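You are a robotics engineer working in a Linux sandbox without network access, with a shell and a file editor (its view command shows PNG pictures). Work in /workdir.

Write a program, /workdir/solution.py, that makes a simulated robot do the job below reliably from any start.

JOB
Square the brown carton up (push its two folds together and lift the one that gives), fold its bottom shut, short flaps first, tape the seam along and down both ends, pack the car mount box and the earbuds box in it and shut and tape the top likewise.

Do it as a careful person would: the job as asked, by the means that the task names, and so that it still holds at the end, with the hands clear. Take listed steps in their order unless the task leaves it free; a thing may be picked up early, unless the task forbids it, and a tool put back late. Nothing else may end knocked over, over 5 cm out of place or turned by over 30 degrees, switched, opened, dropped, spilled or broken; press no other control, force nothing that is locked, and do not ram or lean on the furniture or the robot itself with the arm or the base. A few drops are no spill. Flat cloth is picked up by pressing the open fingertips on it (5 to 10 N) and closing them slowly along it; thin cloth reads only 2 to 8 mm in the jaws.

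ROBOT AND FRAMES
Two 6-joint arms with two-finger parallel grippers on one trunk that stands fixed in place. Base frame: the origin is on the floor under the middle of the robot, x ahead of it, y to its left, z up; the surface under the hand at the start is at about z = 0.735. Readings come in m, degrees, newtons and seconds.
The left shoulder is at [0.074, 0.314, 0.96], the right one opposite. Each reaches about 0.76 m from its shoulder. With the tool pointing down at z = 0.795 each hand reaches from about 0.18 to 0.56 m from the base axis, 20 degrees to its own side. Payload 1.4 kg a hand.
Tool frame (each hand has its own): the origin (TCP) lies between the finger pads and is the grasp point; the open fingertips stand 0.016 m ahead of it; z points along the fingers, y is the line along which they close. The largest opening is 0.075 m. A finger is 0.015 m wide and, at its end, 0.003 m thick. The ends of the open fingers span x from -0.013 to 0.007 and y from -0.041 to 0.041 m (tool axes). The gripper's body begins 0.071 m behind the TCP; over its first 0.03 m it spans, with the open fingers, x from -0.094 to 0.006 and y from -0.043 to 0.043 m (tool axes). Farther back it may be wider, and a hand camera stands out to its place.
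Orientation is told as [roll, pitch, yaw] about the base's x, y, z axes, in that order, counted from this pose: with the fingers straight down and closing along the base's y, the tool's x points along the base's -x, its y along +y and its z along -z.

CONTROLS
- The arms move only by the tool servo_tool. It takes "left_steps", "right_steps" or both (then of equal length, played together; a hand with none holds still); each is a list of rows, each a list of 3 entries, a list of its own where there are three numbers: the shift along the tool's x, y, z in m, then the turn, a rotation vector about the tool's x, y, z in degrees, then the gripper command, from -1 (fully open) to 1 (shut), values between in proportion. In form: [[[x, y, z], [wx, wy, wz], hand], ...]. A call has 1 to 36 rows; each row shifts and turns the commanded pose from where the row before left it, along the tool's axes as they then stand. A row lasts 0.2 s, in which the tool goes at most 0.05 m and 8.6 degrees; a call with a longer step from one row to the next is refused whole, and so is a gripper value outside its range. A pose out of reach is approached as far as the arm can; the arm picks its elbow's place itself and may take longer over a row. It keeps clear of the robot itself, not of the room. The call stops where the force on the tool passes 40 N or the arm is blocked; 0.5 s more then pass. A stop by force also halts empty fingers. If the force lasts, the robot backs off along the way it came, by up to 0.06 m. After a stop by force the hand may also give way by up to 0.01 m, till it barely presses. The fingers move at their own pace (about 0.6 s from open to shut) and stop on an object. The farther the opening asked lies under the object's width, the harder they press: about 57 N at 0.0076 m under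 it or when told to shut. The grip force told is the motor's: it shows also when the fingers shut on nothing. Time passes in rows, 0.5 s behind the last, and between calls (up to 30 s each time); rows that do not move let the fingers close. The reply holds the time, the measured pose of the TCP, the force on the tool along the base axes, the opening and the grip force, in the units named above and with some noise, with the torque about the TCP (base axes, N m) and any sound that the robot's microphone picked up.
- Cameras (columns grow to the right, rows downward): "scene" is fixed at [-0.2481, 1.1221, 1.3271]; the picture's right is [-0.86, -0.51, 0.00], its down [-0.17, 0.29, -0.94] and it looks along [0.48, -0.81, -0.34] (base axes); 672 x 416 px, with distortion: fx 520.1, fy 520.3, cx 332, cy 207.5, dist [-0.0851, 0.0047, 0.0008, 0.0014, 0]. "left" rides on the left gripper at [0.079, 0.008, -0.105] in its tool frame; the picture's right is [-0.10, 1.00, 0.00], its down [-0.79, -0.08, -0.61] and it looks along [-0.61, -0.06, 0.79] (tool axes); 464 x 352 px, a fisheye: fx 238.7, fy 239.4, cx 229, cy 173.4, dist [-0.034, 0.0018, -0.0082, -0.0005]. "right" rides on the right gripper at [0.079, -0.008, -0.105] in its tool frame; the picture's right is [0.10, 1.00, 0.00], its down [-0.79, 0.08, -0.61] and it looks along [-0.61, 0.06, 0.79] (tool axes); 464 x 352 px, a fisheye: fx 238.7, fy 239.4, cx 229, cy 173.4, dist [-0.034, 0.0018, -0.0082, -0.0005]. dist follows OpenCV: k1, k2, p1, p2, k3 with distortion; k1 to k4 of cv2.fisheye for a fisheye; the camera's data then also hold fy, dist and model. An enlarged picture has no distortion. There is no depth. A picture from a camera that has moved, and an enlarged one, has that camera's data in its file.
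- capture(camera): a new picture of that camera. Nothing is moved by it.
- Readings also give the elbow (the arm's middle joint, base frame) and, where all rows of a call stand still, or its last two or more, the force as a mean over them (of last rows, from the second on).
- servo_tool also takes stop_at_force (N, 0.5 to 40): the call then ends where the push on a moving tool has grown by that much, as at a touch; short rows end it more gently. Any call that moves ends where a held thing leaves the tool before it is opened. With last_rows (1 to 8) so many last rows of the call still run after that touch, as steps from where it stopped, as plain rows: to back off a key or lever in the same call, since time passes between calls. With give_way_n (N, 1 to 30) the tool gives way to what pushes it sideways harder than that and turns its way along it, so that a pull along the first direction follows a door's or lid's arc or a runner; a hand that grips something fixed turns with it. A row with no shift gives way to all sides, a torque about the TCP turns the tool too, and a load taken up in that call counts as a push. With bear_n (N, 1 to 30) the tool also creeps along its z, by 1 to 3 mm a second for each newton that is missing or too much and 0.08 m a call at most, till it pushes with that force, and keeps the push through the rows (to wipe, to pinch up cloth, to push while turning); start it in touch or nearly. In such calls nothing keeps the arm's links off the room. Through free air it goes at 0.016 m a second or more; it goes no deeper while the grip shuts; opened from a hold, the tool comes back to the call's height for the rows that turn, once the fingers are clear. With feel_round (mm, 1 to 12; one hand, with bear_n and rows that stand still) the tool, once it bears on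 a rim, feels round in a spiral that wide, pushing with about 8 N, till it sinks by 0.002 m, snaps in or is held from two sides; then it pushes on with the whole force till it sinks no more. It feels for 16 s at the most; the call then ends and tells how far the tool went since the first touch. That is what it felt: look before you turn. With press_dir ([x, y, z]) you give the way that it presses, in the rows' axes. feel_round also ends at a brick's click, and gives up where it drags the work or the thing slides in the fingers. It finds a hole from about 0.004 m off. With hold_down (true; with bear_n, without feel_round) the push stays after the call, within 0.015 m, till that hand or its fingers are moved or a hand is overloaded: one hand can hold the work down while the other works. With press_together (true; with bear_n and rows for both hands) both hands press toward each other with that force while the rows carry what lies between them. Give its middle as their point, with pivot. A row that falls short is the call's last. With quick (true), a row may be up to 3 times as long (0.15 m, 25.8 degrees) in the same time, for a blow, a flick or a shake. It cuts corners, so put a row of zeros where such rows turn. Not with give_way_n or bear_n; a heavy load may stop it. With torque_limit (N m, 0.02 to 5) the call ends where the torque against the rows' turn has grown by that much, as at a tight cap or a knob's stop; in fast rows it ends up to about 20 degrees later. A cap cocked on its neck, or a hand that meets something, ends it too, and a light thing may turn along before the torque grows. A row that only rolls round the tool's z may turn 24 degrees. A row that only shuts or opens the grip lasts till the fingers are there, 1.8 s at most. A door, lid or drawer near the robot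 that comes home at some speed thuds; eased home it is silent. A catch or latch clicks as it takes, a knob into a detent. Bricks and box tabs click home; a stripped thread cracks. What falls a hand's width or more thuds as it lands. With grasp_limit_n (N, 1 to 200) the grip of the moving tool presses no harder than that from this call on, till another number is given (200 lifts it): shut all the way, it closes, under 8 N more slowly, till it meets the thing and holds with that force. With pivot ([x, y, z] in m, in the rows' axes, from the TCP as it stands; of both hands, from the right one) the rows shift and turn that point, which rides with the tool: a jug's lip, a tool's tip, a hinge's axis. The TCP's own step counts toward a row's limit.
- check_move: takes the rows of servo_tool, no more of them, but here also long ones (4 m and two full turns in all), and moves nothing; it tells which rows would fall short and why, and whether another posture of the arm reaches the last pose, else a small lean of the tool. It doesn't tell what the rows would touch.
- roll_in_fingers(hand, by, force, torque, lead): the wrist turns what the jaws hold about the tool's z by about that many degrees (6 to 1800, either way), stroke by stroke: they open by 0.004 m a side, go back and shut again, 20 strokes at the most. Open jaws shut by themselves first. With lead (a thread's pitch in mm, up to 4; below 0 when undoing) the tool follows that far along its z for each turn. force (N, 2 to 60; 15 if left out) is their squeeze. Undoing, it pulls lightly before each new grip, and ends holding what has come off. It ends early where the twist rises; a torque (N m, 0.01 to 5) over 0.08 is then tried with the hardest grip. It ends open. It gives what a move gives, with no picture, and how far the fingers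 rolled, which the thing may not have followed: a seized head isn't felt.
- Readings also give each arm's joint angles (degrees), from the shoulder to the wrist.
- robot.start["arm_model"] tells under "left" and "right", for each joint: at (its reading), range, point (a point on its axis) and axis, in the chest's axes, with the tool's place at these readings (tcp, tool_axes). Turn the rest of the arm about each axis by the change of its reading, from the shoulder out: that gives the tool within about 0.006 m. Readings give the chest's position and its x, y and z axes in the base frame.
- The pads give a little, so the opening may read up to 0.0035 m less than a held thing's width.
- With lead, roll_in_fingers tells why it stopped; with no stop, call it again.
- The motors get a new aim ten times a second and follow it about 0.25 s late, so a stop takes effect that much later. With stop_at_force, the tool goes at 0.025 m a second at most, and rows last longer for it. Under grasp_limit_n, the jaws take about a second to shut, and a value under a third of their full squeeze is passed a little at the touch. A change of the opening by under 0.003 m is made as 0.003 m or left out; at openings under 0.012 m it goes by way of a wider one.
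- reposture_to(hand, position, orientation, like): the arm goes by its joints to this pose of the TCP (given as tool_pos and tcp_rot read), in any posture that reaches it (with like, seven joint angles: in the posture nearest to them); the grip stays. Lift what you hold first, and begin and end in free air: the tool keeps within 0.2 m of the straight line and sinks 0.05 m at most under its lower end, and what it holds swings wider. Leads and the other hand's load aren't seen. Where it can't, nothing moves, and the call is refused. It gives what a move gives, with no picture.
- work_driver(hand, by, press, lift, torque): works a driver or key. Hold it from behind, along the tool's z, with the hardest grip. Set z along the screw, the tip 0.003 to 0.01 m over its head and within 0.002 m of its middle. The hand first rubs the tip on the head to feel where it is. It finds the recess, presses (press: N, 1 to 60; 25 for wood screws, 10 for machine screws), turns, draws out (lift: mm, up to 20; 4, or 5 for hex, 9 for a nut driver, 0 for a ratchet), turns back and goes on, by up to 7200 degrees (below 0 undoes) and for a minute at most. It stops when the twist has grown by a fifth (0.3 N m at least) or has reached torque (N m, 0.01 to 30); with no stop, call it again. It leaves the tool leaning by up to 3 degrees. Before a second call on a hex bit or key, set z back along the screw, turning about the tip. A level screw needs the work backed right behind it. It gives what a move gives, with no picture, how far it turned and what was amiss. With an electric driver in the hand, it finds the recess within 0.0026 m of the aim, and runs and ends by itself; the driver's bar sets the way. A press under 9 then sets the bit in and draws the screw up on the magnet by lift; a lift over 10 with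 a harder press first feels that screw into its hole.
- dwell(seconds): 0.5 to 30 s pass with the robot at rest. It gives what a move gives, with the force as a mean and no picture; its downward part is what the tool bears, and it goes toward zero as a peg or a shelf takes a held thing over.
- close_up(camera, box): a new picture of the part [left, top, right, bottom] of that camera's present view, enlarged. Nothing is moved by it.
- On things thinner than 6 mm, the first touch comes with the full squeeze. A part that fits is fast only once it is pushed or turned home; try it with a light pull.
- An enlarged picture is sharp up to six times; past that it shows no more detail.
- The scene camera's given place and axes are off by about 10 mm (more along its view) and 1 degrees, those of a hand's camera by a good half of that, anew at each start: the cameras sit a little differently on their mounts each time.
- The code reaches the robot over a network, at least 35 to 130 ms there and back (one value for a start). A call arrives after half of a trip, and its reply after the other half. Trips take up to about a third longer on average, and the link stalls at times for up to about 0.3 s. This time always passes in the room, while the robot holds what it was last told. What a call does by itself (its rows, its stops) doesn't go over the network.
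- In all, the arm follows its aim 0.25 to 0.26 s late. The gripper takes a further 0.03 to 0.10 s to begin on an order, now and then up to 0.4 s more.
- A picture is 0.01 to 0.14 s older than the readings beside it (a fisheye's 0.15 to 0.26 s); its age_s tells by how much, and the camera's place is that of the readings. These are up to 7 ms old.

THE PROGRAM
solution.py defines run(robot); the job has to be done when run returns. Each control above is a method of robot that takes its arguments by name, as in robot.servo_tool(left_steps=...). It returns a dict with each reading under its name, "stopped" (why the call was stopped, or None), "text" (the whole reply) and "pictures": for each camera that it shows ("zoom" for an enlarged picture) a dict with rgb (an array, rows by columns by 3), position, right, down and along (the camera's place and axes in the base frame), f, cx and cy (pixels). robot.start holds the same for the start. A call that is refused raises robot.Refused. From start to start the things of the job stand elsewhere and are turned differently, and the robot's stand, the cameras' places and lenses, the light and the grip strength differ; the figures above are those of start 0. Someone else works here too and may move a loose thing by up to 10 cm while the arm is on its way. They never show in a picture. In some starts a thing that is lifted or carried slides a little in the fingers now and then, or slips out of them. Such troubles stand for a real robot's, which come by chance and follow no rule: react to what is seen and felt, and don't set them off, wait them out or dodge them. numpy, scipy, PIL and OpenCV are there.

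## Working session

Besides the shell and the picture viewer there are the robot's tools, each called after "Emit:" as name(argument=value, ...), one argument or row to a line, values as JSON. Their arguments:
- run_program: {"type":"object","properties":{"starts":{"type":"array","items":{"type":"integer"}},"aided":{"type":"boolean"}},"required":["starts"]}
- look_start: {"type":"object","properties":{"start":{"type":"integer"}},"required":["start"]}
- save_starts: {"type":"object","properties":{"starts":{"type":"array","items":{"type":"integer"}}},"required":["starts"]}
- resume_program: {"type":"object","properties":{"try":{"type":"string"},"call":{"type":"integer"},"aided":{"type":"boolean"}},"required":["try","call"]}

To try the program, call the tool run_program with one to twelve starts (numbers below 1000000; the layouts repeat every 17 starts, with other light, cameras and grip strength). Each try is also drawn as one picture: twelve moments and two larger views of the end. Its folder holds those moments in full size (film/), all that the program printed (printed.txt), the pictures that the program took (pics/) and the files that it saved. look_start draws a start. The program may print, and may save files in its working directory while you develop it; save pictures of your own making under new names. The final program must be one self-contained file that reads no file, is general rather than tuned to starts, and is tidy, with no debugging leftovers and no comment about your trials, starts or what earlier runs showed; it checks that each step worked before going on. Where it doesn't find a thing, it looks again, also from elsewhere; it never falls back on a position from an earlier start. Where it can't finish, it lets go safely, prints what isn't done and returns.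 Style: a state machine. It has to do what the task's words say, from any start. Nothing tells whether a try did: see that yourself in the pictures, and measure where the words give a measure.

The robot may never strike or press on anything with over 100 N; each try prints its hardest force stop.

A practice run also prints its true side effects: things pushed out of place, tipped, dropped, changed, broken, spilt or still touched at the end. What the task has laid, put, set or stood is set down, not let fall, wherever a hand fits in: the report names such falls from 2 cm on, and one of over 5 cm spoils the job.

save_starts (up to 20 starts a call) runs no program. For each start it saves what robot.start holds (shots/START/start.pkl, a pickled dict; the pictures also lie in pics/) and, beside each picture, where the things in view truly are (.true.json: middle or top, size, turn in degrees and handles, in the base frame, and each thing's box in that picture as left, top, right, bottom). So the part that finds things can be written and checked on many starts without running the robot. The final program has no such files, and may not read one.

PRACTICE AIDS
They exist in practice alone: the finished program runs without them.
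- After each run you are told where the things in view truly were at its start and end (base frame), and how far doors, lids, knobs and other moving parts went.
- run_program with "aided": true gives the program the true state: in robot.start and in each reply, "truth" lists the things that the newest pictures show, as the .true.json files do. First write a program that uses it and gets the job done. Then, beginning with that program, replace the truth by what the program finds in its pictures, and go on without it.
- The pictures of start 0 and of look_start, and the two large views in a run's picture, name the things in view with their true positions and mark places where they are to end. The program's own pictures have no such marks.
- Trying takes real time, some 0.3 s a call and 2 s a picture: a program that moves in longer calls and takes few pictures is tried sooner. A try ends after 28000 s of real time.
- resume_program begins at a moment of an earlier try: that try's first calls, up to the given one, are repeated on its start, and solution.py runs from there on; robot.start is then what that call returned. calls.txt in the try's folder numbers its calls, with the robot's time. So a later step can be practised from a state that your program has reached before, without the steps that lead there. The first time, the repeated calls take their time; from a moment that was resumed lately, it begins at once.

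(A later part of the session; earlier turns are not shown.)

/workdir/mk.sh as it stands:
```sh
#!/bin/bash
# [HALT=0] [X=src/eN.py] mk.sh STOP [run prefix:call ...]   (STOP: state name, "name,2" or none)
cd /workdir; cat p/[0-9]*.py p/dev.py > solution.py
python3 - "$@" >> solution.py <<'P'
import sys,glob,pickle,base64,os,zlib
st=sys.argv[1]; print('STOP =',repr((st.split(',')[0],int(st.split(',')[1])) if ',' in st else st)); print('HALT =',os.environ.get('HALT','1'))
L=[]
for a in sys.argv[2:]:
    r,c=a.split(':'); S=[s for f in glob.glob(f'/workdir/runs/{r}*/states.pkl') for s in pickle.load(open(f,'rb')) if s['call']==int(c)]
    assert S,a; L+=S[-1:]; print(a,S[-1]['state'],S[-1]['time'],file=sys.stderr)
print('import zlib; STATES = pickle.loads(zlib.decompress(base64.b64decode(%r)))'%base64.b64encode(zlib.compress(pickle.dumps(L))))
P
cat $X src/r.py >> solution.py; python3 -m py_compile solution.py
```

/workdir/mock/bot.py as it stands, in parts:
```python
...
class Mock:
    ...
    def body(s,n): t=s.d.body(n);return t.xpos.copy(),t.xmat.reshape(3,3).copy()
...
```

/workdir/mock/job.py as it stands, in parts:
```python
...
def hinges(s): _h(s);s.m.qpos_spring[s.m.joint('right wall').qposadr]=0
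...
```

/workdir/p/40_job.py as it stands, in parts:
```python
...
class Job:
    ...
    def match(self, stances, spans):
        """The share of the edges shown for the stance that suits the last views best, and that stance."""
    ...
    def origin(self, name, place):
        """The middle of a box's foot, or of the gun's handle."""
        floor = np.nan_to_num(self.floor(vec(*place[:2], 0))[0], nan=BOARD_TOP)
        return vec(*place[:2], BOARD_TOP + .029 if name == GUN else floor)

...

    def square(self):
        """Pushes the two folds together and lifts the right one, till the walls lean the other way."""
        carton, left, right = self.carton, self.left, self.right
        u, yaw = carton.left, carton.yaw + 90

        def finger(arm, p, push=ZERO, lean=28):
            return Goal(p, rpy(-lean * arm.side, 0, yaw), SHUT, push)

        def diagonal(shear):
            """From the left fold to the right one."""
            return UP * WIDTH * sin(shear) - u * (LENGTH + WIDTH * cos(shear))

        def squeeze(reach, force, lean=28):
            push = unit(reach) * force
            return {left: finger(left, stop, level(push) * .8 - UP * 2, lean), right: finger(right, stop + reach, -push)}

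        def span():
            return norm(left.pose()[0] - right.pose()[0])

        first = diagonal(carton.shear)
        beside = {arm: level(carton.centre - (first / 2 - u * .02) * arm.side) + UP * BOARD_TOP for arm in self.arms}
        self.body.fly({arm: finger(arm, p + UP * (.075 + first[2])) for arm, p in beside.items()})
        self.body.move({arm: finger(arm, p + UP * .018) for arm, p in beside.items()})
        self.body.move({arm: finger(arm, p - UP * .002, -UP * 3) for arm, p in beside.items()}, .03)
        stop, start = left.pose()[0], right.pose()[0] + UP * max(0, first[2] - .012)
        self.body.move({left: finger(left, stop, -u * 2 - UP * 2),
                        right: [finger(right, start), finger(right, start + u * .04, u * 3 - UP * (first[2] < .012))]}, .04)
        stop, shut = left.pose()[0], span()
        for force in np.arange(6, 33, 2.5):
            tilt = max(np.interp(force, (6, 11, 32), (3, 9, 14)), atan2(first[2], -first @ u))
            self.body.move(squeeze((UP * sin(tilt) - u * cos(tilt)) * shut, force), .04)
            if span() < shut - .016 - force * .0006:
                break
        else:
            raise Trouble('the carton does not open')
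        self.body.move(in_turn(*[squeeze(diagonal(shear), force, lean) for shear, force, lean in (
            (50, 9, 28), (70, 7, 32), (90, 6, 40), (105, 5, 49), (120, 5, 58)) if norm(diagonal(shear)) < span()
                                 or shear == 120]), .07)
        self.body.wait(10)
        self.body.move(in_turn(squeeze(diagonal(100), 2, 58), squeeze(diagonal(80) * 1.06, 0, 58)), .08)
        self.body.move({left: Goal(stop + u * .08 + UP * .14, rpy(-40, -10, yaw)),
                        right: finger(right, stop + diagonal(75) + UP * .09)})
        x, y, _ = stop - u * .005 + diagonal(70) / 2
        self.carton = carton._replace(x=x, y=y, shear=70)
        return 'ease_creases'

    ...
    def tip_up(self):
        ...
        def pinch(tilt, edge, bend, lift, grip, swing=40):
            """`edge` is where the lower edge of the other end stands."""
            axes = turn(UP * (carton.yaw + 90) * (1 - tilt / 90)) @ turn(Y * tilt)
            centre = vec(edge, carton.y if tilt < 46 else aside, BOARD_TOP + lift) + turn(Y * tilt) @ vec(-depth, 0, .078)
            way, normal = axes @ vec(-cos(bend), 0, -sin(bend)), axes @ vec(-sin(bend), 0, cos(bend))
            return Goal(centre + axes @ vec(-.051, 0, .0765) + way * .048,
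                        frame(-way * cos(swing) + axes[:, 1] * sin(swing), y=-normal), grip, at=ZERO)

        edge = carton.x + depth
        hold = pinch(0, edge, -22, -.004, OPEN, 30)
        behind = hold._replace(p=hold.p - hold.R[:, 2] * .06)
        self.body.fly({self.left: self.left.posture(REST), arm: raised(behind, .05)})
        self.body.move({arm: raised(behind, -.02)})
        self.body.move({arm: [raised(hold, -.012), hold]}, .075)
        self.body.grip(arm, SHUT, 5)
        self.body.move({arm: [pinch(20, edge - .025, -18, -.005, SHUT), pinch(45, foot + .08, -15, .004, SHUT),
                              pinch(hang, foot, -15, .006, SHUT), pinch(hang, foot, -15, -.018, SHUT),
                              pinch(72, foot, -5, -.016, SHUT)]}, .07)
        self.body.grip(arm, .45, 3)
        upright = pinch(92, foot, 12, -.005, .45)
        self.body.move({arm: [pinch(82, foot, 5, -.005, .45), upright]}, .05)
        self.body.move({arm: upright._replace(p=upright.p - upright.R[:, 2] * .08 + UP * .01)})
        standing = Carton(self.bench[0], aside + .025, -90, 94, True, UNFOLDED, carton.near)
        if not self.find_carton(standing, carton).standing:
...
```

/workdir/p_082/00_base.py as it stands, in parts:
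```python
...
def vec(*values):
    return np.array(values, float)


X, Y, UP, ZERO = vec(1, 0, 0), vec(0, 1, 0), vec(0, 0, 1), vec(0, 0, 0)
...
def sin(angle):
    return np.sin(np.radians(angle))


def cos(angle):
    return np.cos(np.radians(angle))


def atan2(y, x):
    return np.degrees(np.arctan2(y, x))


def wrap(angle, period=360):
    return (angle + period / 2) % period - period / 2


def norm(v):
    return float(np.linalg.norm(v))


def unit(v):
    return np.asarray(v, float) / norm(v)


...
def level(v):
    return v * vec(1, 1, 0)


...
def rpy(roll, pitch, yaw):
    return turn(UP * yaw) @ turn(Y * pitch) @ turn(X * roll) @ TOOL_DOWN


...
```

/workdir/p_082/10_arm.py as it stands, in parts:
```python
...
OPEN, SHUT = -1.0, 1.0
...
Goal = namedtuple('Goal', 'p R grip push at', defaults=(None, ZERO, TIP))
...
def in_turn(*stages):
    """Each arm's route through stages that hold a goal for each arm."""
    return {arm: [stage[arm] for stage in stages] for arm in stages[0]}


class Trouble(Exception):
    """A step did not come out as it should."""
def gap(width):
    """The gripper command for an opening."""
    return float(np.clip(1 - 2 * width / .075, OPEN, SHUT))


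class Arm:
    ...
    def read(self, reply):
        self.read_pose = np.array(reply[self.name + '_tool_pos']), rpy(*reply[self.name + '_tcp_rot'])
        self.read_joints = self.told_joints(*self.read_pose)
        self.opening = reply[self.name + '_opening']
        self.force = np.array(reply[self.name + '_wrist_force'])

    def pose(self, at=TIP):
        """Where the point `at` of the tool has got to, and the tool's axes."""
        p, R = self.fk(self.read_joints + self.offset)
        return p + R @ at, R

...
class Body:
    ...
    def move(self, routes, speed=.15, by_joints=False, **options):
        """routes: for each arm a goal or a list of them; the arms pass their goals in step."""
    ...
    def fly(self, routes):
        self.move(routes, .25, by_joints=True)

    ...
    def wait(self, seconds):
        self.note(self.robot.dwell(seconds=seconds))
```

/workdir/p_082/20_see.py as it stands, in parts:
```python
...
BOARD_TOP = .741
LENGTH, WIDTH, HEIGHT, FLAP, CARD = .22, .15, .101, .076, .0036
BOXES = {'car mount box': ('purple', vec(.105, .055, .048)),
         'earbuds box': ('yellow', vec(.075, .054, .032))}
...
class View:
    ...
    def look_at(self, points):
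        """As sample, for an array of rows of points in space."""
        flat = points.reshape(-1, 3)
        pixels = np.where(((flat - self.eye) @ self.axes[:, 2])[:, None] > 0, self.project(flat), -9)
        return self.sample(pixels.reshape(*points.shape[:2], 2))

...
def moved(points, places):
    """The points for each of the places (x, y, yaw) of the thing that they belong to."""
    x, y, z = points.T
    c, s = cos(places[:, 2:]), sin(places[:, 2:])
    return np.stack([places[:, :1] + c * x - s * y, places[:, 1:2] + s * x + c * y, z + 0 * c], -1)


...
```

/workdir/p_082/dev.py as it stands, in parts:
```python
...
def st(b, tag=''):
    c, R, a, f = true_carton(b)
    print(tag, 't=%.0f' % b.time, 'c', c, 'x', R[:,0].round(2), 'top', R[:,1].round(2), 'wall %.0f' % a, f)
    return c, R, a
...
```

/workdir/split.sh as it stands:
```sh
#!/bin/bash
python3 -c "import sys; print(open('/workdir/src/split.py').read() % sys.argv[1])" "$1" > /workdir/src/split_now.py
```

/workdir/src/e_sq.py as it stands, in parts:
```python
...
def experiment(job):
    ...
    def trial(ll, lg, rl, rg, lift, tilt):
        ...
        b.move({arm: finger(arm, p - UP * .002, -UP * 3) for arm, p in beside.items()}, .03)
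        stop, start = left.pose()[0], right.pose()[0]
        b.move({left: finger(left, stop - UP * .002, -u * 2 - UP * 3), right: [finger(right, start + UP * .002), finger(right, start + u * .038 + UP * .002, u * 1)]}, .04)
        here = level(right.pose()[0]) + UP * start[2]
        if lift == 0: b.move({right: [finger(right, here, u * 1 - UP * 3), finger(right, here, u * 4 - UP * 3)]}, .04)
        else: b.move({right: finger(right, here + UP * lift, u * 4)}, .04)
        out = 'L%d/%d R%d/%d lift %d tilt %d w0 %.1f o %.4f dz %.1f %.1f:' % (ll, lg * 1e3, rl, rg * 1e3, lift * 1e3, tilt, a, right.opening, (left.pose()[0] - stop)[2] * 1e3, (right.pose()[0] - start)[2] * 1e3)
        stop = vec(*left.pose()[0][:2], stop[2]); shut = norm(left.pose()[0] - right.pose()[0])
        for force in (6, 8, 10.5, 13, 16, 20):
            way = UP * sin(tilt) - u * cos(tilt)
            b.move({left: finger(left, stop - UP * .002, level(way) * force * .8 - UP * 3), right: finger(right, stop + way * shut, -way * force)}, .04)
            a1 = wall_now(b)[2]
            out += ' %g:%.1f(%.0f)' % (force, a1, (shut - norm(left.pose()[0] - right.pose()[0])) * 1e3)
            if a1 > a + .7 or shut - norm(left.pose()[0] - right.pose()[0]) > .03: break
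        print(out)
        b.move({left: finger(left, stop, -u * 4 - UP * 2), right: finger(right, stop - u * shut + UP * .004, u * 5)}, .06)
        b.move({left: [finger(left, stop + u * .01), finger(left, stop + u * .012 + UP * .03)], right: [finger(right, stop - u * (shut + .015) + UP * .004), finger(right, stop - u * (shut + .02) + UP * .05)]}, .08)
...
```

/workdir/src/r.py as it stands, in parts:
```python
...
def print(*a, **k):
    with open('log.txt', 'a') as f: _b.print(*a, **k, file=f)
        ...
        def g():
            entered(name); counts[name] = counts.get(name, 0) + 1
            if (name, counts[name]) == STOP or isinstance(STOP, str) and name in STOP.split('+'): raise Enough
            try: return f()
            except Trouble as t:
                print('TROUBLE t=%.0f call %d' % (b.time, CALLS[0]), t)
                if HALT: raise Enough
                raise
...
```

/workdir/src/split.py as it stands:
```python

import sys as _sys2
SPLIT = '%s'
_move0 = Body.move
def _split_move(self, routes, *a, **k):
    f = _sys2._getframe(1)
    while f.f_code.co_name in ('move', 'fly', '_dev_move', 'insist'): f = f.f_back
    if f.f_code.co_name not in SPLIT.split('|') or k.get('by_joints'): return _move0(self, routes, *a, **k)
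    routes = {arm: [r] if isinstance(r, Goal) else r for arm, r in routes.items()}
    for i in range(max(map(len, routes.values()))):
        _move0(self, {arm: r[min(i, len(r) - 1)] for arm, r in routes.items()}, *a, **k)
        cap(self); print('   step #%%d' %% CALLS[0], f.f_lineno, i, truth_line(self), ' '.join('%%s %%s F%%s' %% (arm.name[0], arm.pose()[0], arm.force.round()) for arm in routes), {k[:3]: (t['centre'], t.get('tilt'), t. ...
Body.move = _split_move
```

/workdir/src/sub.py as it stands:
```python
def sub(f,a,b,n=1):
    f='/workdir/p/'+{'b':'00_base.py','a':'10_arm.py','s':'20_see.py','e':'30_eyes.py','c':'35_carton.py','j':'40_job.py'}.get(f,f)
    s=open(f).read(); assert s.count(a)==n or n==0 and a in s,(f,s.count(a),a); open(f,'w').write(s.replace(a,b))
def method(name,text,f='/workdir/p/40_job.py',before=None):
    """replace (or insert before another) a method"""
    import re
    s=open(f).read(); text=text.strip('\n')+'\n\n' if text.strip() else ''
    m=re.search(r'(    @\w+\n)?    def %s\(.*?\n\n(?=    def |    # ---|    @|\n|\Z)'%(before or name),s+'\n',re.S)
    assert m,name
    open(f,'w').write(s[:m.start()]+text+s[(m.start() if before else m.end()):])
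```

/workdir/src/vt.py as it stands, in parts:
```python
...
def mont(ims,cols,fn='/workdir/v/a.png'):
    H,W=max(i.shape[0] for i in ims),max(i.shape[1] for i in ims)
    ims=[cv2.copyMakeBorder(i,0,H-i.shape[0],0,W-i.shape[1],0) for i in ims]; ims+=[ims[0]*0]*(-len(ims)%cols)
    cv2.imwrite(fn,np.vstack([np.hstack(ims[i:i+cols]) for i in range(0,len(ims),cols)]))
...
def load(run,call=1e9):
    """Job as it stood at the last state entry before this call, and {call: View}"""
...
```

Emit:
resume_program(
  try="082_start13",
  call=70,
  aided=true,
)

```text
start 13: the program ran to its end; ended at 366 s after 266 calls; force stops 0; side effects: none; picture: runs/087_start13/film.png
truly, at the start (base frame, m): brown carton middle [0.487, -0.161, 0.743], turned -89.0 degrees; car mount box middle [0.374, 0.132, 0.765], turned -52.0 degrees; brown carton inside top [0.443, -0.162, 0.819], turned -89.0 degrees; earbuds box middle [0.58, 0.041, 0.757], turned -157.0 degrees; brown carton back bottom flap middle [0.4, -0.312, 0.752], turned to 0.0 degrees (shut 90.0, open 0.0); brown carton front bottom flap middle [0.399, -0.162, 0.743], turned to 0.0 degrees (shut 90.0, open 0.0); brown carton left bottom flap middle [0.402, -0.127, 0.749], turned to 0.0 degrees (shut 90.0, open 0.0); brown carton right bottom flap middle [0.404, -0.347, 0.745], turned to -0.0 degrees (shut 90.0, open 0.0); brown carton back wall middle [0.489, -0.311, 0.752], turned to 178.0 degrees (shut 90.0, open 0.0); brown carton left wall middle [0.487, -0.126, 0.749], turned to 2.0 degrees (shut 90.0, open 0.0); brown carton right wall middle [0.489, -0.346, 0.745], turned to 2.0 degrees (shut 90.0, open 0.0); packing board middle [0.538, -0.236, 0.738], turned -89.0 degrees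; brown carton back top flap middle [0.578, -0.31, 0.752], turned to 0.0 degrees (shut 90.0, open 0.0); brown carton front top flap middle [0.576, -0.16, 0.743], turned to 0.0 degrees (shut 90.0, open 0.0); brown carton left top flap middle [0.572, -0.125, 0.749], turned to 0.0 degrees (shut 90.0, open 0.0); brown carton right top flap middle [0.574, -0.345, 0.745], turned to -0.0 degrees (shut 90.0, open 0.0)
truly, at the end (base frame, m): brown carton middle [0.477, -0.061, 0.743], turned -100.0 degrees; car mount box middle [0.371, 0.289, 0.759], turned -90.0 degrees; brown carton inside top [0.433, -0.053, 0.819], turned -100.0 degrees; earbuds box middle [0.505, 0.289, 0.751], turned -95.0 degrees; brown carton left wall middle [0.483, -0.027, 0.749], turned to 2.0 degrees (shut 90.0, open 0.0); brown carton right wall middle [0.445, -0.244, 0.745], turned to 2.0 degrees (shut 90.0, open 0.0); brown carton left bottom flap middle [0.4, -0.012, 0.749], turned to 0.0 degrees (shut 90.0, open 0.0); brown carton right bottom flap middle [0.361, -0.229, 0.745], turned to 0.1 degrees (shut 90.0, open 0.0); brown carton back wall middle [0.451, -0.209, 0.752], turned to 178.0 degrees (shut 90.0, open 0.0); brown carton right top flap middle [0.529, -0.258, 0.746], turned to 0.2 degrees (shut 90.0, open 0.0); brown carton left top flap middle [0.567, -0.041, 0.749], turned to 0.0 degrees (shut 90.0, open 0.0); brown carton back bottom flap middle [0.364, -0.193, 0.752], turned to 0.0 degrees (shut 90.0, open 0.0); brown carton front bottom flap middle [0.39, -0.046, 0.743], turned to 0.1 degrees (shut 90.0, open 0.0); packing board middle [0.538, -0.236, 0.738], turned -89.0 degrees; brown carton back top flap middle [0.539, -0.224, 0.752], turned to 0.0 degrees (shut 90.0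, open 0.0); brown carton front top flap middle [0.565, -0.077, 0.743], turned to 0.3 degrees (shut 90.0, open 0.0)
truly, parts that move: brown carton back bottom flap turns from 90 (shut) to 0 (open) degrees: 0 at the start, 0 to 0 on the way, 0 at the end; brown carton front bottom flap turns from 90 (shut) to 0 (open) degrees: 0 at the start, 0 to 0.1 on the way, 0.1 at the end; brown carton left bottom flap turns from 90 (shut) to 0 (open) degrees: 0 at the start, 0 to 0 on the way, 0 at the end; brown carton right bottom flap turns from 90 (shut) to 0 (open) degrees: -0 at the start, -0 to 0.1 on the way, 0.1 at the end; brown carton back wall turns from 90 (shut) to 0 (open) degrees: 178 at the start, 166.7 to 178 on the way, 178 at the end; brown carton left wall turns from 90 (shut) to 0 (open) degrees: 2 at the start, 2 to 13.3 on the way, 2 at the end; brown carton right wall turns from 90 (shut) to 0 (open) degrees: 2 at the start, 2 to 13.3 on the way, 2 at the end; brown carton back top flap turns from 90 (shut) to 0 (open) degrees: 0 at the start, 0 to 0 on the way, 0 at the end
```

```bash
cd /workdir; cat runs/087*/log.txt | cut -c1-170
```

```text
L40/0 R30/12 lift 0 tilt 6 w0 2.0 o 0.0118 dz 0.9 1.3: 6:2.0(2) 8:2.0(4) 10.5:5.4(6)
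L40/0 R40/6 lift 0 tilt 6 w0 2.0 o 0.0059 dz 1.4 1.5: 6:2.0(4) 8:2.0(5) 10.5:5.4(8)
L40/0 R30/18 lift 0 tilt 6 w0 2.0 o 0.0180 dz 0.5 1.5: 6:2.0(6) 8:2.0(7) 10.5:2.0(9) 13:2.0(10) 16:2.0(13) 20:2.0(15)
L40/0 R40/0 lift 0 tilt 6 w0 2.0 o 0.0000 dz 0.4 0.7: 6:2.0(3) 8:2.0(4) 10.5:2.0(5) 13:2.0(7) 16:2.0(9) 20:2.0(11)
L40/0 R28/0 lift 4 tilt 6 w0 2.0 o 0.0000 dz 0.3 7.8: 6:2.0(2) 8:2.0(4) 10.5:2.0(5) 13:2.0(7) 16:2.0(9) 20:2.0(12)
L40/0 R28/0 lift 7 tilt 6 w0 2.0 o 0.0000 dz 0.2 10.2: 6:2.0(2) 8:2.0(4) 10.5:2.0(5) 13:2.0(7) 16:2.0(9) 20:2.0(11)
L28/0 R28/0 lift 7 tilt 6 w0 2.0 o 0.0000 dz 1.4 9.0: 6:2.0(2) 8:2.0(4) 10.5:2.0(5) 13:2.0(7) 16:2.0(9) 20:2.0(11)
L40/0 R40/0 lift 5 tilt 6 w0 2.0 o 0.0000 dz 1.0 8.5: 6:2.0(2) 8:2.0(4) 10.5:2.0(5) 13:2.0(6) 16:2.0(8) 20:13.3(12)
L40/0 R10/0 lift 0 tilt 6 w0 2.0 o 0.0000 dz 0.1 0.4: 6:2.0(3) 8:2.0(4) 10.5:2.0(6) 13:2.0(7) 16:2.0(9) 20:2.0(12)
L40/0 R0/0 lift 0 tilt 6 w0 2.0 o 0.0000 dz 0.2 0.8: 6:2.0(2) 8:2.0(4) 10.5:2.0(6) 13:2.0(8) 16:2.0(9) 20:2.0(12)
L40/0 R-10/0 lift 0 tilt 6 w0 2.0 o 0.0000 dz 1.7 0.5: 6:2.0(3) 8:2.0(4) 10.5:2.0(6) 13:2.0(8) 16:2.0(10) 20:2.0(13)
L10/0 R0/0 lift 0 tilt 6 w0 2.0 o 0.0000 dz 1.1 0.5: 6:2.0(2) 8:2.0(4) 10.5:2.0(6) 13:2.0(8) 16:2.0(10) 20:2.0(13)
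!! reach left [0.487 0.066 0.801] [-10.   0. -10.] [24. 73. 25. 80. 80. 14.] -1.2
== square t=366 call 336
```

```bash
cd /workdir && sed -i 's/for force in (6, 8, 10.5, 13, 16, 20):/for force in (6, 7.5, 9, 11, 14, 18):/' src/e_sq.py && cat > /tmp/tr.py <<'E'
TRIALS=[(40,0,35,.005,0,6),(40,0,35,.007,0,6),(40,0,35,.009,0,6),(40,0,35,.011,0,6),(40,0,35,.013,0,6),(28,0,35,.009,0,6),(50,0,35,.009,0,6),(35,.004,35,.009,0,6),(40,0,35,.009,0,3),(40,0,35,.009,0,10),(40,0,25,.014,0,6),(58,0,35,.009,0,6)]
E
X="src/e_sq.py /tmp/tr.py" ./mk.sh none 082_start10:82 082_start13:70 082_start4:102 082_start12:79 082_start5:61 2>/dev/null
```

```text
(no output)
```

Emit:
resume_program(
  try="082_start10",
  call=82,
  aided=true,
)

```text
start 10: the program ran to its end; ended at 345 s after 166 calls; force stops 0; side effects: none; picture: runs/088_start10/film.png
truly, at the start (base frame, m): brown carton middle [0.321, -0.188, 0.743], turned -11.0 degrees; car mount box middle [0.289, 0.134, 0.765], turned -74.0 degrees; brown carton inside top [0.312, -0.231, 0.819], turned -11.0 degrees; earbuds box middle [0.412, 0.028, 0.757], turned -9.0 degrees; brown carton left bottom flap middle [0.27, -0.264, 0.749], turned to 0.0 degrees (shut 90.0, open 0.0); brown carton front bottom flap middle [0.304, -0.275, 0.743], turned to 0.0 degrees (shut 90.0, open 0.0); brown carton left wall middle [0.286, -0.181, 0.749], turned to 2.0 degrees (shut 90.0, open 0.0); packing board middle [0.381, -0.247, 0.738], turned -90.0 degrees; brown carton left top flap middle [0.302, -0.098, 0.749], turned to 0.0 degrees (shut 90.0, open 0.0); brown carton back bottom flap middle [0.451, -0.303, 0.752], turned to 0.0 degrees (shut 90.0, open 0.0); brown carton front top flap middle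 [0.337, -0.1, 0.743], turned to 0.0 degrees (shut 90.0, open 0.0); brown carton back wall middle [0.468, -0.216, 0.752], turned to 178.0 degrees (shut 90.0, open 0.0); short pink lead middle [0.419, 0.538, 0.737]; brown carton back top flap middle [0.485, -0.129, 0.752], turned to 0.0 degrees (shut 90.0, open 0.0); brown carton right top flap middle [0.518, -0.139, 0.745], turned to -0.0 degrees (shut 90.0, open 0.0); narrow pink plug middle [0.502, 0.519, 0.739], turned -90.0 degrees
truly, at the end (base frame, m): brown carton middle [0.455, -0.056, 0.743], turned -102.0 degrees; car mount box middle [0.245, 0.139, 0.765], turned -30.0 degrees; brown carton inside top [0.411, -0.047, 0.819], turned -102.0 degrees; earbuds box middle [0.403, 0.277, 0.751], turned 89.0 degrees; brown carton left wall middle [0.462, -0.022, 0.749], turned to 2.0 degrees (shut 90.0, open 0.0); packing board middle [0.381, -0.247, 0.738], turned -90.0 degrees; brown carton right wall middle [0.417, -0.237, 0.745], turned to 2.0 degrees (shut 90.0, open 0.0); brown carton left bottom flap middle [0.379, -0.004, 0.749], turned to -0.1 degrees (shut 90.0, open 0.0); brown carton left top flap middle [0.545, -0.039, 0.749], turned to 0.1 degrees (shut 90.0, open 0.0); brown carton back wall middle [0.424, -0.203, 0.752], turned to 178.0 degrees (shut 90.0, open 0.0); brown carton right bottom flap middle [0.334, -0.219, 0.745], turned to 0.1 degrees (shut 90.0, open 0.0); brown carton front bottom flap middle [0.368, -0.037, 0.743], turned to 0.4 degrees (shut 90.0, open 0.0); brown carton back top flap middle [0.511, -0.221, 0.752], turned to 0.0 degrees (shut 90.0, open 0.0); brown carton front top flap middle [0.542, -0.074, 0.743], turned to 0.1 degrees (shut 90.0, open 0.0); brown carton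 back bottom flap middle [0.337, -0.184, 0.752], turned to 0.3 degrees (shut 90.0, open 0.0); red tape gun middle [0.374, -0.598, 0.77], turned 10.0 degrees
truly, parts that move: brown carton left bottom flap turns from 90 (shut) to 0 (open) degrees: 0 at the start, -0.1 to 0 on the way, -0.1 at the end; brown carton front bottom flap turns from 90 (shut) to 0 (open) degrees: 0 at the start, 0 to 0.5 on the way, 0.4 at the end; brown carton left wall turns from 90 (shut) to 0 (open) degrees: 2 at the start, 2 to 17 on the way, 2 at the end; brown carton left top flap turns from 90 (shut) to 0 (open) degrees: 0 at the start, 0 to 0.2 on the way, 0.1 at the end; brown carton back bottom flap turns from 90 (shut) to 0 (open) degrees: 0 at the start, 0 to 0.3 on the way, 0.3 at the end; brown carton front top flap turns from 90 (shut) to 0 (open) degrees: 0 at the start, 0 to 0.1 on the way, 0.1 at the end; brown carton back wall turns from 90 (shut) to 0 (open) degrees: 178 at the start, 163 to 178 on the way, 178 at the end; brown carton back top flap turns from 90 (shut) to 0 (open) degrees: 0 at the start, 0 to 0 on the way, 0 at the end
```

```bash
cd /workdir; cat runs/088*/log.txt | cut -c1-170
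```

```text
L40/0 R35/5 lift 0 tilt 6 w0 2.0 o 0.0057 dz 1.6 1.2: 6:2.0(3) 7.5:2.0(3) 9:2.0(4) 11:2.0(5) 14:17.0(10)
L40/0 R35/7 lift 0 tilt 6 w0 2.0 o 0.0057 dz 2.0 1.3: 6:6.5(3)
L40/0 R35/9 lift 0 tilt 6 w0 2.0 o 0.0076 dz 1.1 1.5: 6:6.3(3)
L40/0 R35/11 lift 0 tilt 6 w0 2.0 o 0.0106 dz 0.6 1.4: 6:6.4(3)
L40/0 R35/13 lift 0 tilt 6 w0 2.0 o 0.0141 dz 0.7 1.5: 6:4.7(3)
L28/0 R35/9 lift 0 tilt 6 w0 2.0 o 0.0099 dz 1.3 1.1: 6:6.4(4)
L50/0 R35/9 lift 0 tilt 6 w0 2.0 o 0.0099 dz 0.9 1.3: 6:5.3(3)
L35/4 R35/9 lift 0 tilt 6 w0 2.0 o 0.0099 dz 1.1 1.2: 6:6.6(3)
L40/0 R35/9 lift 0 tilt 3 w0 2.0 o 0.0099 dz 1.8 1.3: 6:7.7(3)
L40/0 R35/9 lift 0 tilt 10 w0 2.0 o 0.0099 dz 0.4 1.0: 6:7.2(4)
L40/0 R25/14 lift 0 tilt 6 w0 2.0 o 0.0141 dz 0.9 0.6: 6:7.1(4)
L58/0 R35/9 lift 0 tilt 6 w0 2.0 o 0.0080 dz 1.8 1.1: 6:7.7(4)
== square t=345 call 248
```

```bash
cd /workdir
cat > /tmp/e.py <<'E'
exec(open('/workdir/src/sub.py').read())
method('square','''
    def square(self):
        """Pushes the two folds together and lifts the right one, till the walls lean the other way.
        They only give when pushed at the height of their hinges. With the hands resting on the
        board, the fingers' lean and gap put a tip just there."""
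        carton, left, right = self.carton, self.left, self.right
        u, yaw = carton.left, carton.yaw + 90

        def finger(arm, p, push=ZERO, lean=40):
            return Goal(p, rpy(-lean, 0, yaw), SHUT, push) if arm is left else Goal(p, rpy(35, 0, yaw), gap(.01), push)

        def diagonal(shear):
            """From the left fold to the right one."""
            return UP * WIDTH * sin(shear) - u * (LENGTH + WIDTH * cos(shear))

        def squeeze(reach, force, lean=40):
            push = unit(reach) * force
            return {left: finger(left, stop, level(push) * .8 - UP * 3, lean), right: finger(right, stop + reach, -push)}

        def span():
            return norm(left.pose()[0] - right.pose()[0])

        first = diagonal(carton.shear)
        beside = {arm: level(carton.centre - (first / 2 - u * off) * arm.side) + UP * BOARD_TOP
                  for arm, off in ((left, .018), (right, .026))}
        self.body.fly({arm: finger(arm, p + UP * (.075 + first[2])) for arm, p in beside.items()})
        self.body.move({arm: finger(arm, p + UP * .02) for arm, p in beside.items()})
        self.body.move({arm: finger(arm, p - UP * .002, -UP * 3) for arm, p in beside.items()}, .03)
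        stop, start = left.pose()[0] - UP * .002, right.pose()[0] + UP * max(0, first[2] - .016)
        self.body.move({left: finger(left, stop, -u * 2 - UP * 3),
                        right: [finger(right, start + UP * .002), finger(right, start + UP * .002 + u * .04, u)]}, .04)
        start = vec(*right.pose()[0][:2], start[2])
        self.body.move({right: [finger(right, start, u * force - UP * 3 * (first[2] < .016)) for force in (1, 4)]}, .04)
        stop, shut = vec(*left.pose()[0][:2], stop[2]), span()
        for force in (6, 7.5, 9, 11, 13, 15.5, 18, 21):
            tilt = max(min(force * 2.5 - 9, 15), atan2(first[2], -first @ u))
            self.body.move(squeeze((UP * sin(tilt) - u * cos(tilt)) * shut, force), .05)
            if span() < shut - .012 - force * .0006:
                break
        else:
            self.body.move(in_turn(*[squeeze(unit(first) * shut, force) for force in (7, 0)]), .05)
            raise Trouble('the carton does not open')
        self.body.move(in_turn(*[squeeze(diagonal(shear), force, lean) for shear, force, lean in (
            (50, 9, 40), (70, 7, 40), (90, 6, 44), (105, 5, 51), (120, 5, 58)) if shear > carton.shear + 15]), .07)
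        self.body.wait(10)
        self.body.move(in_turn(squeeze(diagonal(100), 2, 58), squeeze(diagonal(80) * 1.07, 0, 58)), .08)
        self.body.move({left: Goal(stop + u * .08 + UP * .14, rpy(-40, -10, yaw)),
                        right: finger(right, stop + diagonal(75) + UP * .09)})
        x, y, _ = stop - u * .005 + diagonal(70) / 2
        self.carton = carton._replace(x=x, y=y, shear=70)
        return 'ease_creases'
''')
sub('j','''        self.body.move({arm: [pinch(20, edge - .025, -18, -.005, SHUT), pinch(45, foot + .08, -15, .004, SHUT),''','''        self.body.move({arm: [pinch(20, edge - .025, -18, -.005, SHUT), pinch(45, foot + .08, -15, .004, SHUT),''')
sub('../src/split.py',", {k[:3]: (t['centre'], t.get('tilt'), t.get('yaw')) for k, t in self.fresh.items() if 'box' in k and 'pack' in SPLIT and self.time > 400})",")")
E
python3 /tmp/e.py && ./split.sh "square|tip_up" && X=src/split_now.py ./mk.sh fold_short_flaps 082_start10:82 082_start13:70 082_start4:102 082_start12:79 082_start5:61 2>/dev/null
cat > st.sh <<'E'
#!/bin/bash
# st.sh RUN : compact step log
grep -v "spot\|HEARD" runs/$1*/log.txt | sed -E 's/\(0, 0, 0, 0\)//; s/([[ -])0\./\1./g; s/\.([] ])/\1/g; s/  */ /g; s/\[ /[/g; s/ \]/]/g; s/ step //; s/TRUE //; s/ \{\}//; s/[0-9.]*s \[/T [/' | cut -c1-${2:-170}
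E
chmod +x st.sh
```

```text
(no output)
```

Emit:
resume_program(
  try="082_start13",
  call=70,
  aided=true,
)

```text
start 13: the program ran to its end; ended at 205 s after 79 calls; force stops 0; side effects: none; picture: runs/089_start13/film.png
truly, at the start (base frame, m): brown carton middle [0.487, -0.161, 0.743], turned -89.0 degrees; car mount box middle [0.374, 0.132, 0.765], turned -52.0 degrees; brown carton inside top [0.443, -0.162, 0.819], turned -89.0 degrees; earbuds box middle [0.58, 0.041, 0.757], turned -157.0 degrees; brown carton back bottom flap middle [0.4, -0.312, 0.752], turned to 0.0 degrees (shut 90.0, open 0.0); brown carton front bottom flap middle [0.399, -0.162, 0.743], turned to 0.0 degrees (shut 90.0, open 0.0); brown carton left bottom flap middle [0.402, -0.127, 0.749], turned to 0.0 degrees (shut 90.0, open 0.0); brown carton right bottom flap middle [0.404, -0.347, 0.745], turned to -0.0 degrees (shut 90.0, open 0.0); brown carton back wall middle [0.489, -0.311, 0.752], turned to 178.0 degrees (shut 90.0, open 0.0); brown carton left wall middle [0.487, -0.126, 0.749], turned to 2.0 degrees (shut 90.0, open 0.0); brown carton right wall middle [0.489, -0.346, 0.745], turned to 2.0 degrees (shut 90.0, open 0.0); packing board middle [0.538, -0.236, 0.738], turned -89.0 degrees; brown carton back top flap middle [0.578, -0.31, 0.752], turned to 0.0 degrees (shut 90.0, open 0.0); brown carton front top flap middle [0.576, -0.16, 0.743], turned to 0.0 degrees (shut 90.0, open 0.0); brown carton left top flap middle [0.572, -0.125, 0.749], turned to 0.0 degrees (shut 90.0, open 0.0); brown carton right top flap middle [0.574, -0.345, 0.745], turned to -0.0 degrees (shut 90.0, open 0.0)
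truly, at the end (base frame, m): brown carton middle [0.39, -0.052, 0.867], turned -83.0 degrees; car mount box middle [0.371, 0.289, 0.759], turned -90.0 degrees; brown carton inside top [0.466, -0.043, 0.912], turned -83.0 degrees; earbuds box middle [0.505, 0.289, 0.751], turned -95.0 degrees; brown carton front bottom flap middle [0.39, -0.052, 0.956], turned to 0.1 degrees (shut 90.0, open 0.0); brown carton right bottom flap middle [0.479, -0.161, 0.952], turned to 0.1 degrees (shut 90.0, open 0.0); brown carton left bottom flap middle [0.454, 0.061, 0.952], turned to -0.0 degrees (shut 90.0, open 0.0); brown carton back bottom flap middle [0.543, -0.048, 0.956], turned to 1.3 degrees (shut 90.0, open 0.0); brown carton right wall middle [0.48, -0.161, 0.867], turned to 84.5 degrees (shut 90.0, open 0.0); brown carton left wall middle [0.454, 0.061, 0.867], turned to 84.5 degrees (shut 90.0, open 0.0); brown carton back wall middle [0.544, -0.048, 0.867], turned to 95.5 degrees (shut 90.0, open 0.0); brown carton front top flap middle [0.391, -0.051, 0.779], turned to 1.5 degrees (shut 90.0, open 0.0); brown carton right top flap middle [0.479, -0.161, 0.783], turned to 0.0 degrees (shut 90.0, open 0.0); brown carton left top flap middle [0.454, 0.061, 0.783], turned to 1.1 degrees (shut 90.0, open 0.0); brown carton back top flap middle [0.543, -0.048, 0.779], turned to 0.5 degrees (shut 90.0, open 0.0); packing board middle [0.538, -0.236, 0.738], turned -89.0 degrees
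truly, parts that move: brown carton back bottom flap turns from 90 (shut) to 0 (open) degrees: 0 at the start, -14.8 to 8 on the way, 1.3 at the end; brown carton front bottom flap turns from 90 (shut) to 0 (open) degrees: 0 at the start, 0 to 0.1 on the way, 0.1 at the end; brown carton left bottom flap turns from 90 (shut) to 0 (open) degrees: 0 at the start, 0 to 0 on the way, -0 at the end; brown carton right bottom flap turns from 90 (shut) to 0 (open) degrees: -0 at the start, -0 to 0.1 on the way, 0.1 at the end; brown carton back wall turns from 90 (shut) to 0 (open) degrees: 178 at the start, 45 to 178 on the way, 95.5 at the end; brown carton left wall turns from 90 (shut) to 0 (open) degrees: 2 at the start, 2 to 135 on the way, 84.5 at the end; brown carton right wall turns from 90 (shut) to 0 (open) degrees: 2 at the start, 2 to 135 on the way, 84.5 at the end; brown carton back top flap turns from 90 (shut) to 0 (open) degrees: 0 at the start, -0.2 to 0.5 on the way, 0.5 at the end
```

```bash
cd /workdir; ./st.sh 089
```

```text
== square t=104 call 70
#73 1200 0 [.455 -.146 .747] yaw -89 top [1 .02 .01] wall 2 l [.441 .056 .762] F[-1 - 2] r [.445 -.359 .757] F[2]
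#75 1201 0 [.455 -.146 .747] yaw -89 top [1 .02 -] wall 2 l [.436 .062 .736] F[-4 6] r [.447 -.36 .746] F[-3 1 9]
#77 1203 0 [.455 -.146 .747] yaw -89 top [1 .02 -] wall 2 l [.436 .059 .738] F[6 -1 -1] r [.444 -.358 .751] F[3 -2 -1]
#79 1203 1 [.455 -.127 .747] yaw -89 top [1 .02 .01] wall 2 l [.435 .058 .738] F[4] r [.445 -.318 .75] F[-2 -]
#81 1206 0 [.455 -.127 .748] yaw -89 top [1 .02 .01] wall 2 r [.446 -.32 .747] F[2 -3 4]
#83 1206 1 [.455 -.127 .747] yaw -89 top [1 .02 .01] wall 2 r [.444 -.317 .747] F[-2 -3 6]
#85 1210 0 [.453 -.126 .76] yaw -90 top [1 .01 .01] wall 2 l [.435 .057 .738] F[-1 6] r [.441 -.314 .774] F[-6 -1]
#87 1210 0 [.452 -.124 .771] yaw -90 top [1 - .01] wall 2 l [.435 .056 .738] F[1 8 1] r [.439 -.311 .797] F[2 -9 -2]
#89 1210 0 [.453 -.122 .784] yaw -90 top [1 .01 .01] wall 2 l [.434 .056 .738] F[- 8 -] r [.441 -.305 .823] F[-1 -9 -]
#91 1210 0 [.452 -.12 .789] yaw -90 top [1 .01] wall 6 l [.435 .056 .739] F[1 9] r [.441 -.302 .834] F[-1 -10 -]
#93 1210 0 [.452 -.11 .794] yaw -90 top [1] wall 40 l [.435 .055 .739] F[1 9 -1] r [.439 -.285 .839] F[-2 -4 1]
#95 1216 0 [.452 -.093 .808] yaw -90 top [1 -] wall 57 l [.435 .056 .738] F[-2 5 1] r [.44 -.248 .868] F[3 -9 9]
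#97 1216 1 [.452 -.069 .819] yaw -90 top [1] wall 79 l [.435 .056 .737] F[-2 4 3] r [.44 -.2 .889] F[5 -5 6]
#99 1216 2 [.452 -.042 .821] yaw -90 top [1 -] wall 99 l [.435 .056 .737] F[-1 1 3] r [.438 -.147 .893] F[2 -2 2]
#101 1216 3 [.451 -.026 .816] yaw -90 top [1 -] wall 113 l [.434 .055 .737] F[1 5] r [.434 -.114 .884] F[1 -2 1]
#103 1216 4 [.451 -.01 .807] yaw -90 top [1 -] wall 129 {'lt': 3} l [.434 .056 .737] F[1 1 4] r [.434 -.08 .864] F[-3 -3 4]
#106 1219 0 [.451 -.033 .816] yaw -90 top [1 -.01] wall 109 {'lt': 1} l [.435 .056 .736] F[-1 2 6] r [.437 -.127 .887] F[-2 -1]
#108 1219 1 [.451 -.064 .82] yaw -90 top [1 -.01] wall 85 {'lt': 1} l [.435 .057 .736] F[6] r [.44 -.203 .9] F[-4 2 -1]
#110 1220 0 [.451 -.064 .82] yaw -90 top [1 -.01] wall 84 {'lt': 1} l [.437 .138 .878] F[2 -1 -1] r [.44 -.2 .971] F[5 -1 -]
== ease_creases t=142 call 110
 see #113 q=0.83 (0.443 -.063 yaw -91 sh 85 ly ) T [.451 -.064 .82] yaw -90 top [1 -.01] wall 84 {'lt': 1}
 see #121 q=0.79 (0.441 -.056 yaw -91 sh 93 ly ) T [.451 -.054 .82] yaw -90 top [1 -.01] wall 92 {'lt': 1}
== tip_up t=176 call 121
#124 1266 0 [.451 -.054 .82] yaw -90 top [1 -.01] wall 92 {'lt': 1} r [.309 -.078 .903] F[1 2]
#126 1267 0 [.451 -.054 .82] yaw -90 top [1 -.01] wall 92 {'lt': 1} r [.359 -.047 .893] F[-2 -1 2]
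#128 1267 1 [.451 -.054 .82] yaw -90 top [1 -.01] wall 92 {'lt': 1} r [.359 -.047 .906] F[- -4]
#131 1269 0 [.468 -.056 .858] yaw -84 top [.92 .12 -.37] wall 104 {'kb': -11, 'ft': 6, 'lt': 1} r [.408 -.047 .974] F[- - -1]
#133 1269 1 [.413 -.05 .89] yaw -85 top [.71 .14 -.69] wall 103 {'kb': -11, 'ft': 5, 'lt': 1} r [.399 -.046 1.02] F[-4 -2 -3]
#135 1269 2 [.354 -.052 .894] yaw -85 top [.68 .14 -.72] wall 103 {'kb': -12, 'ft': 5, 'lt': 1} r [.346 -.048 1.026] F[4 2]
#137 1269 3 [.361 -.05 .894] yaw -85 top [.63 .14 -.77] wall 103 {'kb': -4, 'lt': 1} r [.355 -.044 1.022] F[2 2 9]
#139 1269 4 [.417 -.05 .891] yaw -85 top [.26 .13 -.96] wall 99 {'kb': 8, 'ft': 11, 'lt': 1} r [.455 -.046 1.004] F[-4 -1 2]
#142 1274 0 [.422 -.048 .882] yaw -82 top [.26 .03 -.97] wall 90 {'kb': 2, 'ft': 3, 'lt': 1} r [.468 -.049 .97] F[-4 -1 -2]
#144 1274 1 [.443 -.046 .874] yaw -82 top [.1 .01 -.99] wall 88 {'kb': 2, 'ft': 3, 'lt': 1} r [.508 -.046 .952] F[-3 -]
#146 1275 0 [.44 -.053 .878] yaw -83 top [.15 .02 -.99] wall 84 {'kb': 2, 'ft': 2, 'lt': 1} r [.49 -.1 1.014] F[-2 -1]
 see #149 q=0.80 (0.461 -.052 yaw -83 sh 95 UP ) T [.467 -.05 .867] yaw -83 top [- - -1] wall 84 {'kb': 1, 'ft': 2, 'lt': 1}
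== fold_short_flaps t=205 call 149
```

```bash
cd /workdir
cat > src/prints.py <<'E'
exec(open('/workdir/src/vt.py').read())
import re
P={n:[] for n in BOXES}
for d in sorted(glob.glob('/workdir/runs/082_start*')):
    job,V=load(os.path.basename(d),60)
    for l in open(d+'/log.txt'):
        m=re.match(r'  spot #(\d+) (\w[\w ]*box) \[([^\]]*)\] \(\[[^\]]*\], (\S+)\)',l)
        if m and int(m[1])>18:
            c,name,x=int(m[1]),m[2],np.array(m[3].split(),float); v=V[c]; s=BOXES[name][1]
            if abs(wrap(x[2]-float(m[4])+90))>2.5 or norm(v.eye-vec(*x[:2],.78))>.24: continue
            n=int(s[0]/.004); z=job.origin(name,x)[2]+s[2]
            w,u=np.meshgrid((np.arange(n*4)+.5)*.001-n*.002,(np.arange(48)+.5)*.001-.024)
            f,t=v.look_at(moved(np.c_[w.ravel(),u.ravel(),0*u.ravel()+z],x[None]).reshape(48,-1,3))
            if t.all(): g=f[...,2]; P[name].append((g-g.mean())/g.std())
ims=[]
for n,L in P.items():
    A=np.median(L,0); print(n,len(L),A.shape,'ncc',np.percentile([np.corrcoef(A.ravel(),a.ravel())[0,1] for a in L],[0,25,50]))
    B=cv2.resize((A+A[::-1])/2,None,fx=.25,fy=.25,interpolation=cv2.INTER_AREA); B=(B-B.min())/np.ptp(B)*9
    for row in B[:6]: print(''.join('%d'%round(x) for x in row))
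    ims+=[cv2.resize(np.uint8((A-A.min())/np.ptp(A)*255),None,fx=4,fy=4),cv2.resize(np.uint8(B*28),None,fx=16,fy=16)]
mont([cv2.cvtColor(i,cv2.COLOR_GRAY2BGR) for i in ims],4)
E
python3 src/prints.py
```

```text
car mount box 25 (48, 104) ncc [0.36  0.694 0.812]
41110000000000111242123979
41221000000000000243123747
41441000165000000153113758
42431024587443010043113879
41341048888886161032112646
41441048888887671262112868
earbuds box 30 (48, 72) ncc [0.392 0.795 0.884]
777777777777677999
777777777777567888
756763477777567888
756730067777557899
756740012367667878
756776666677557888
```

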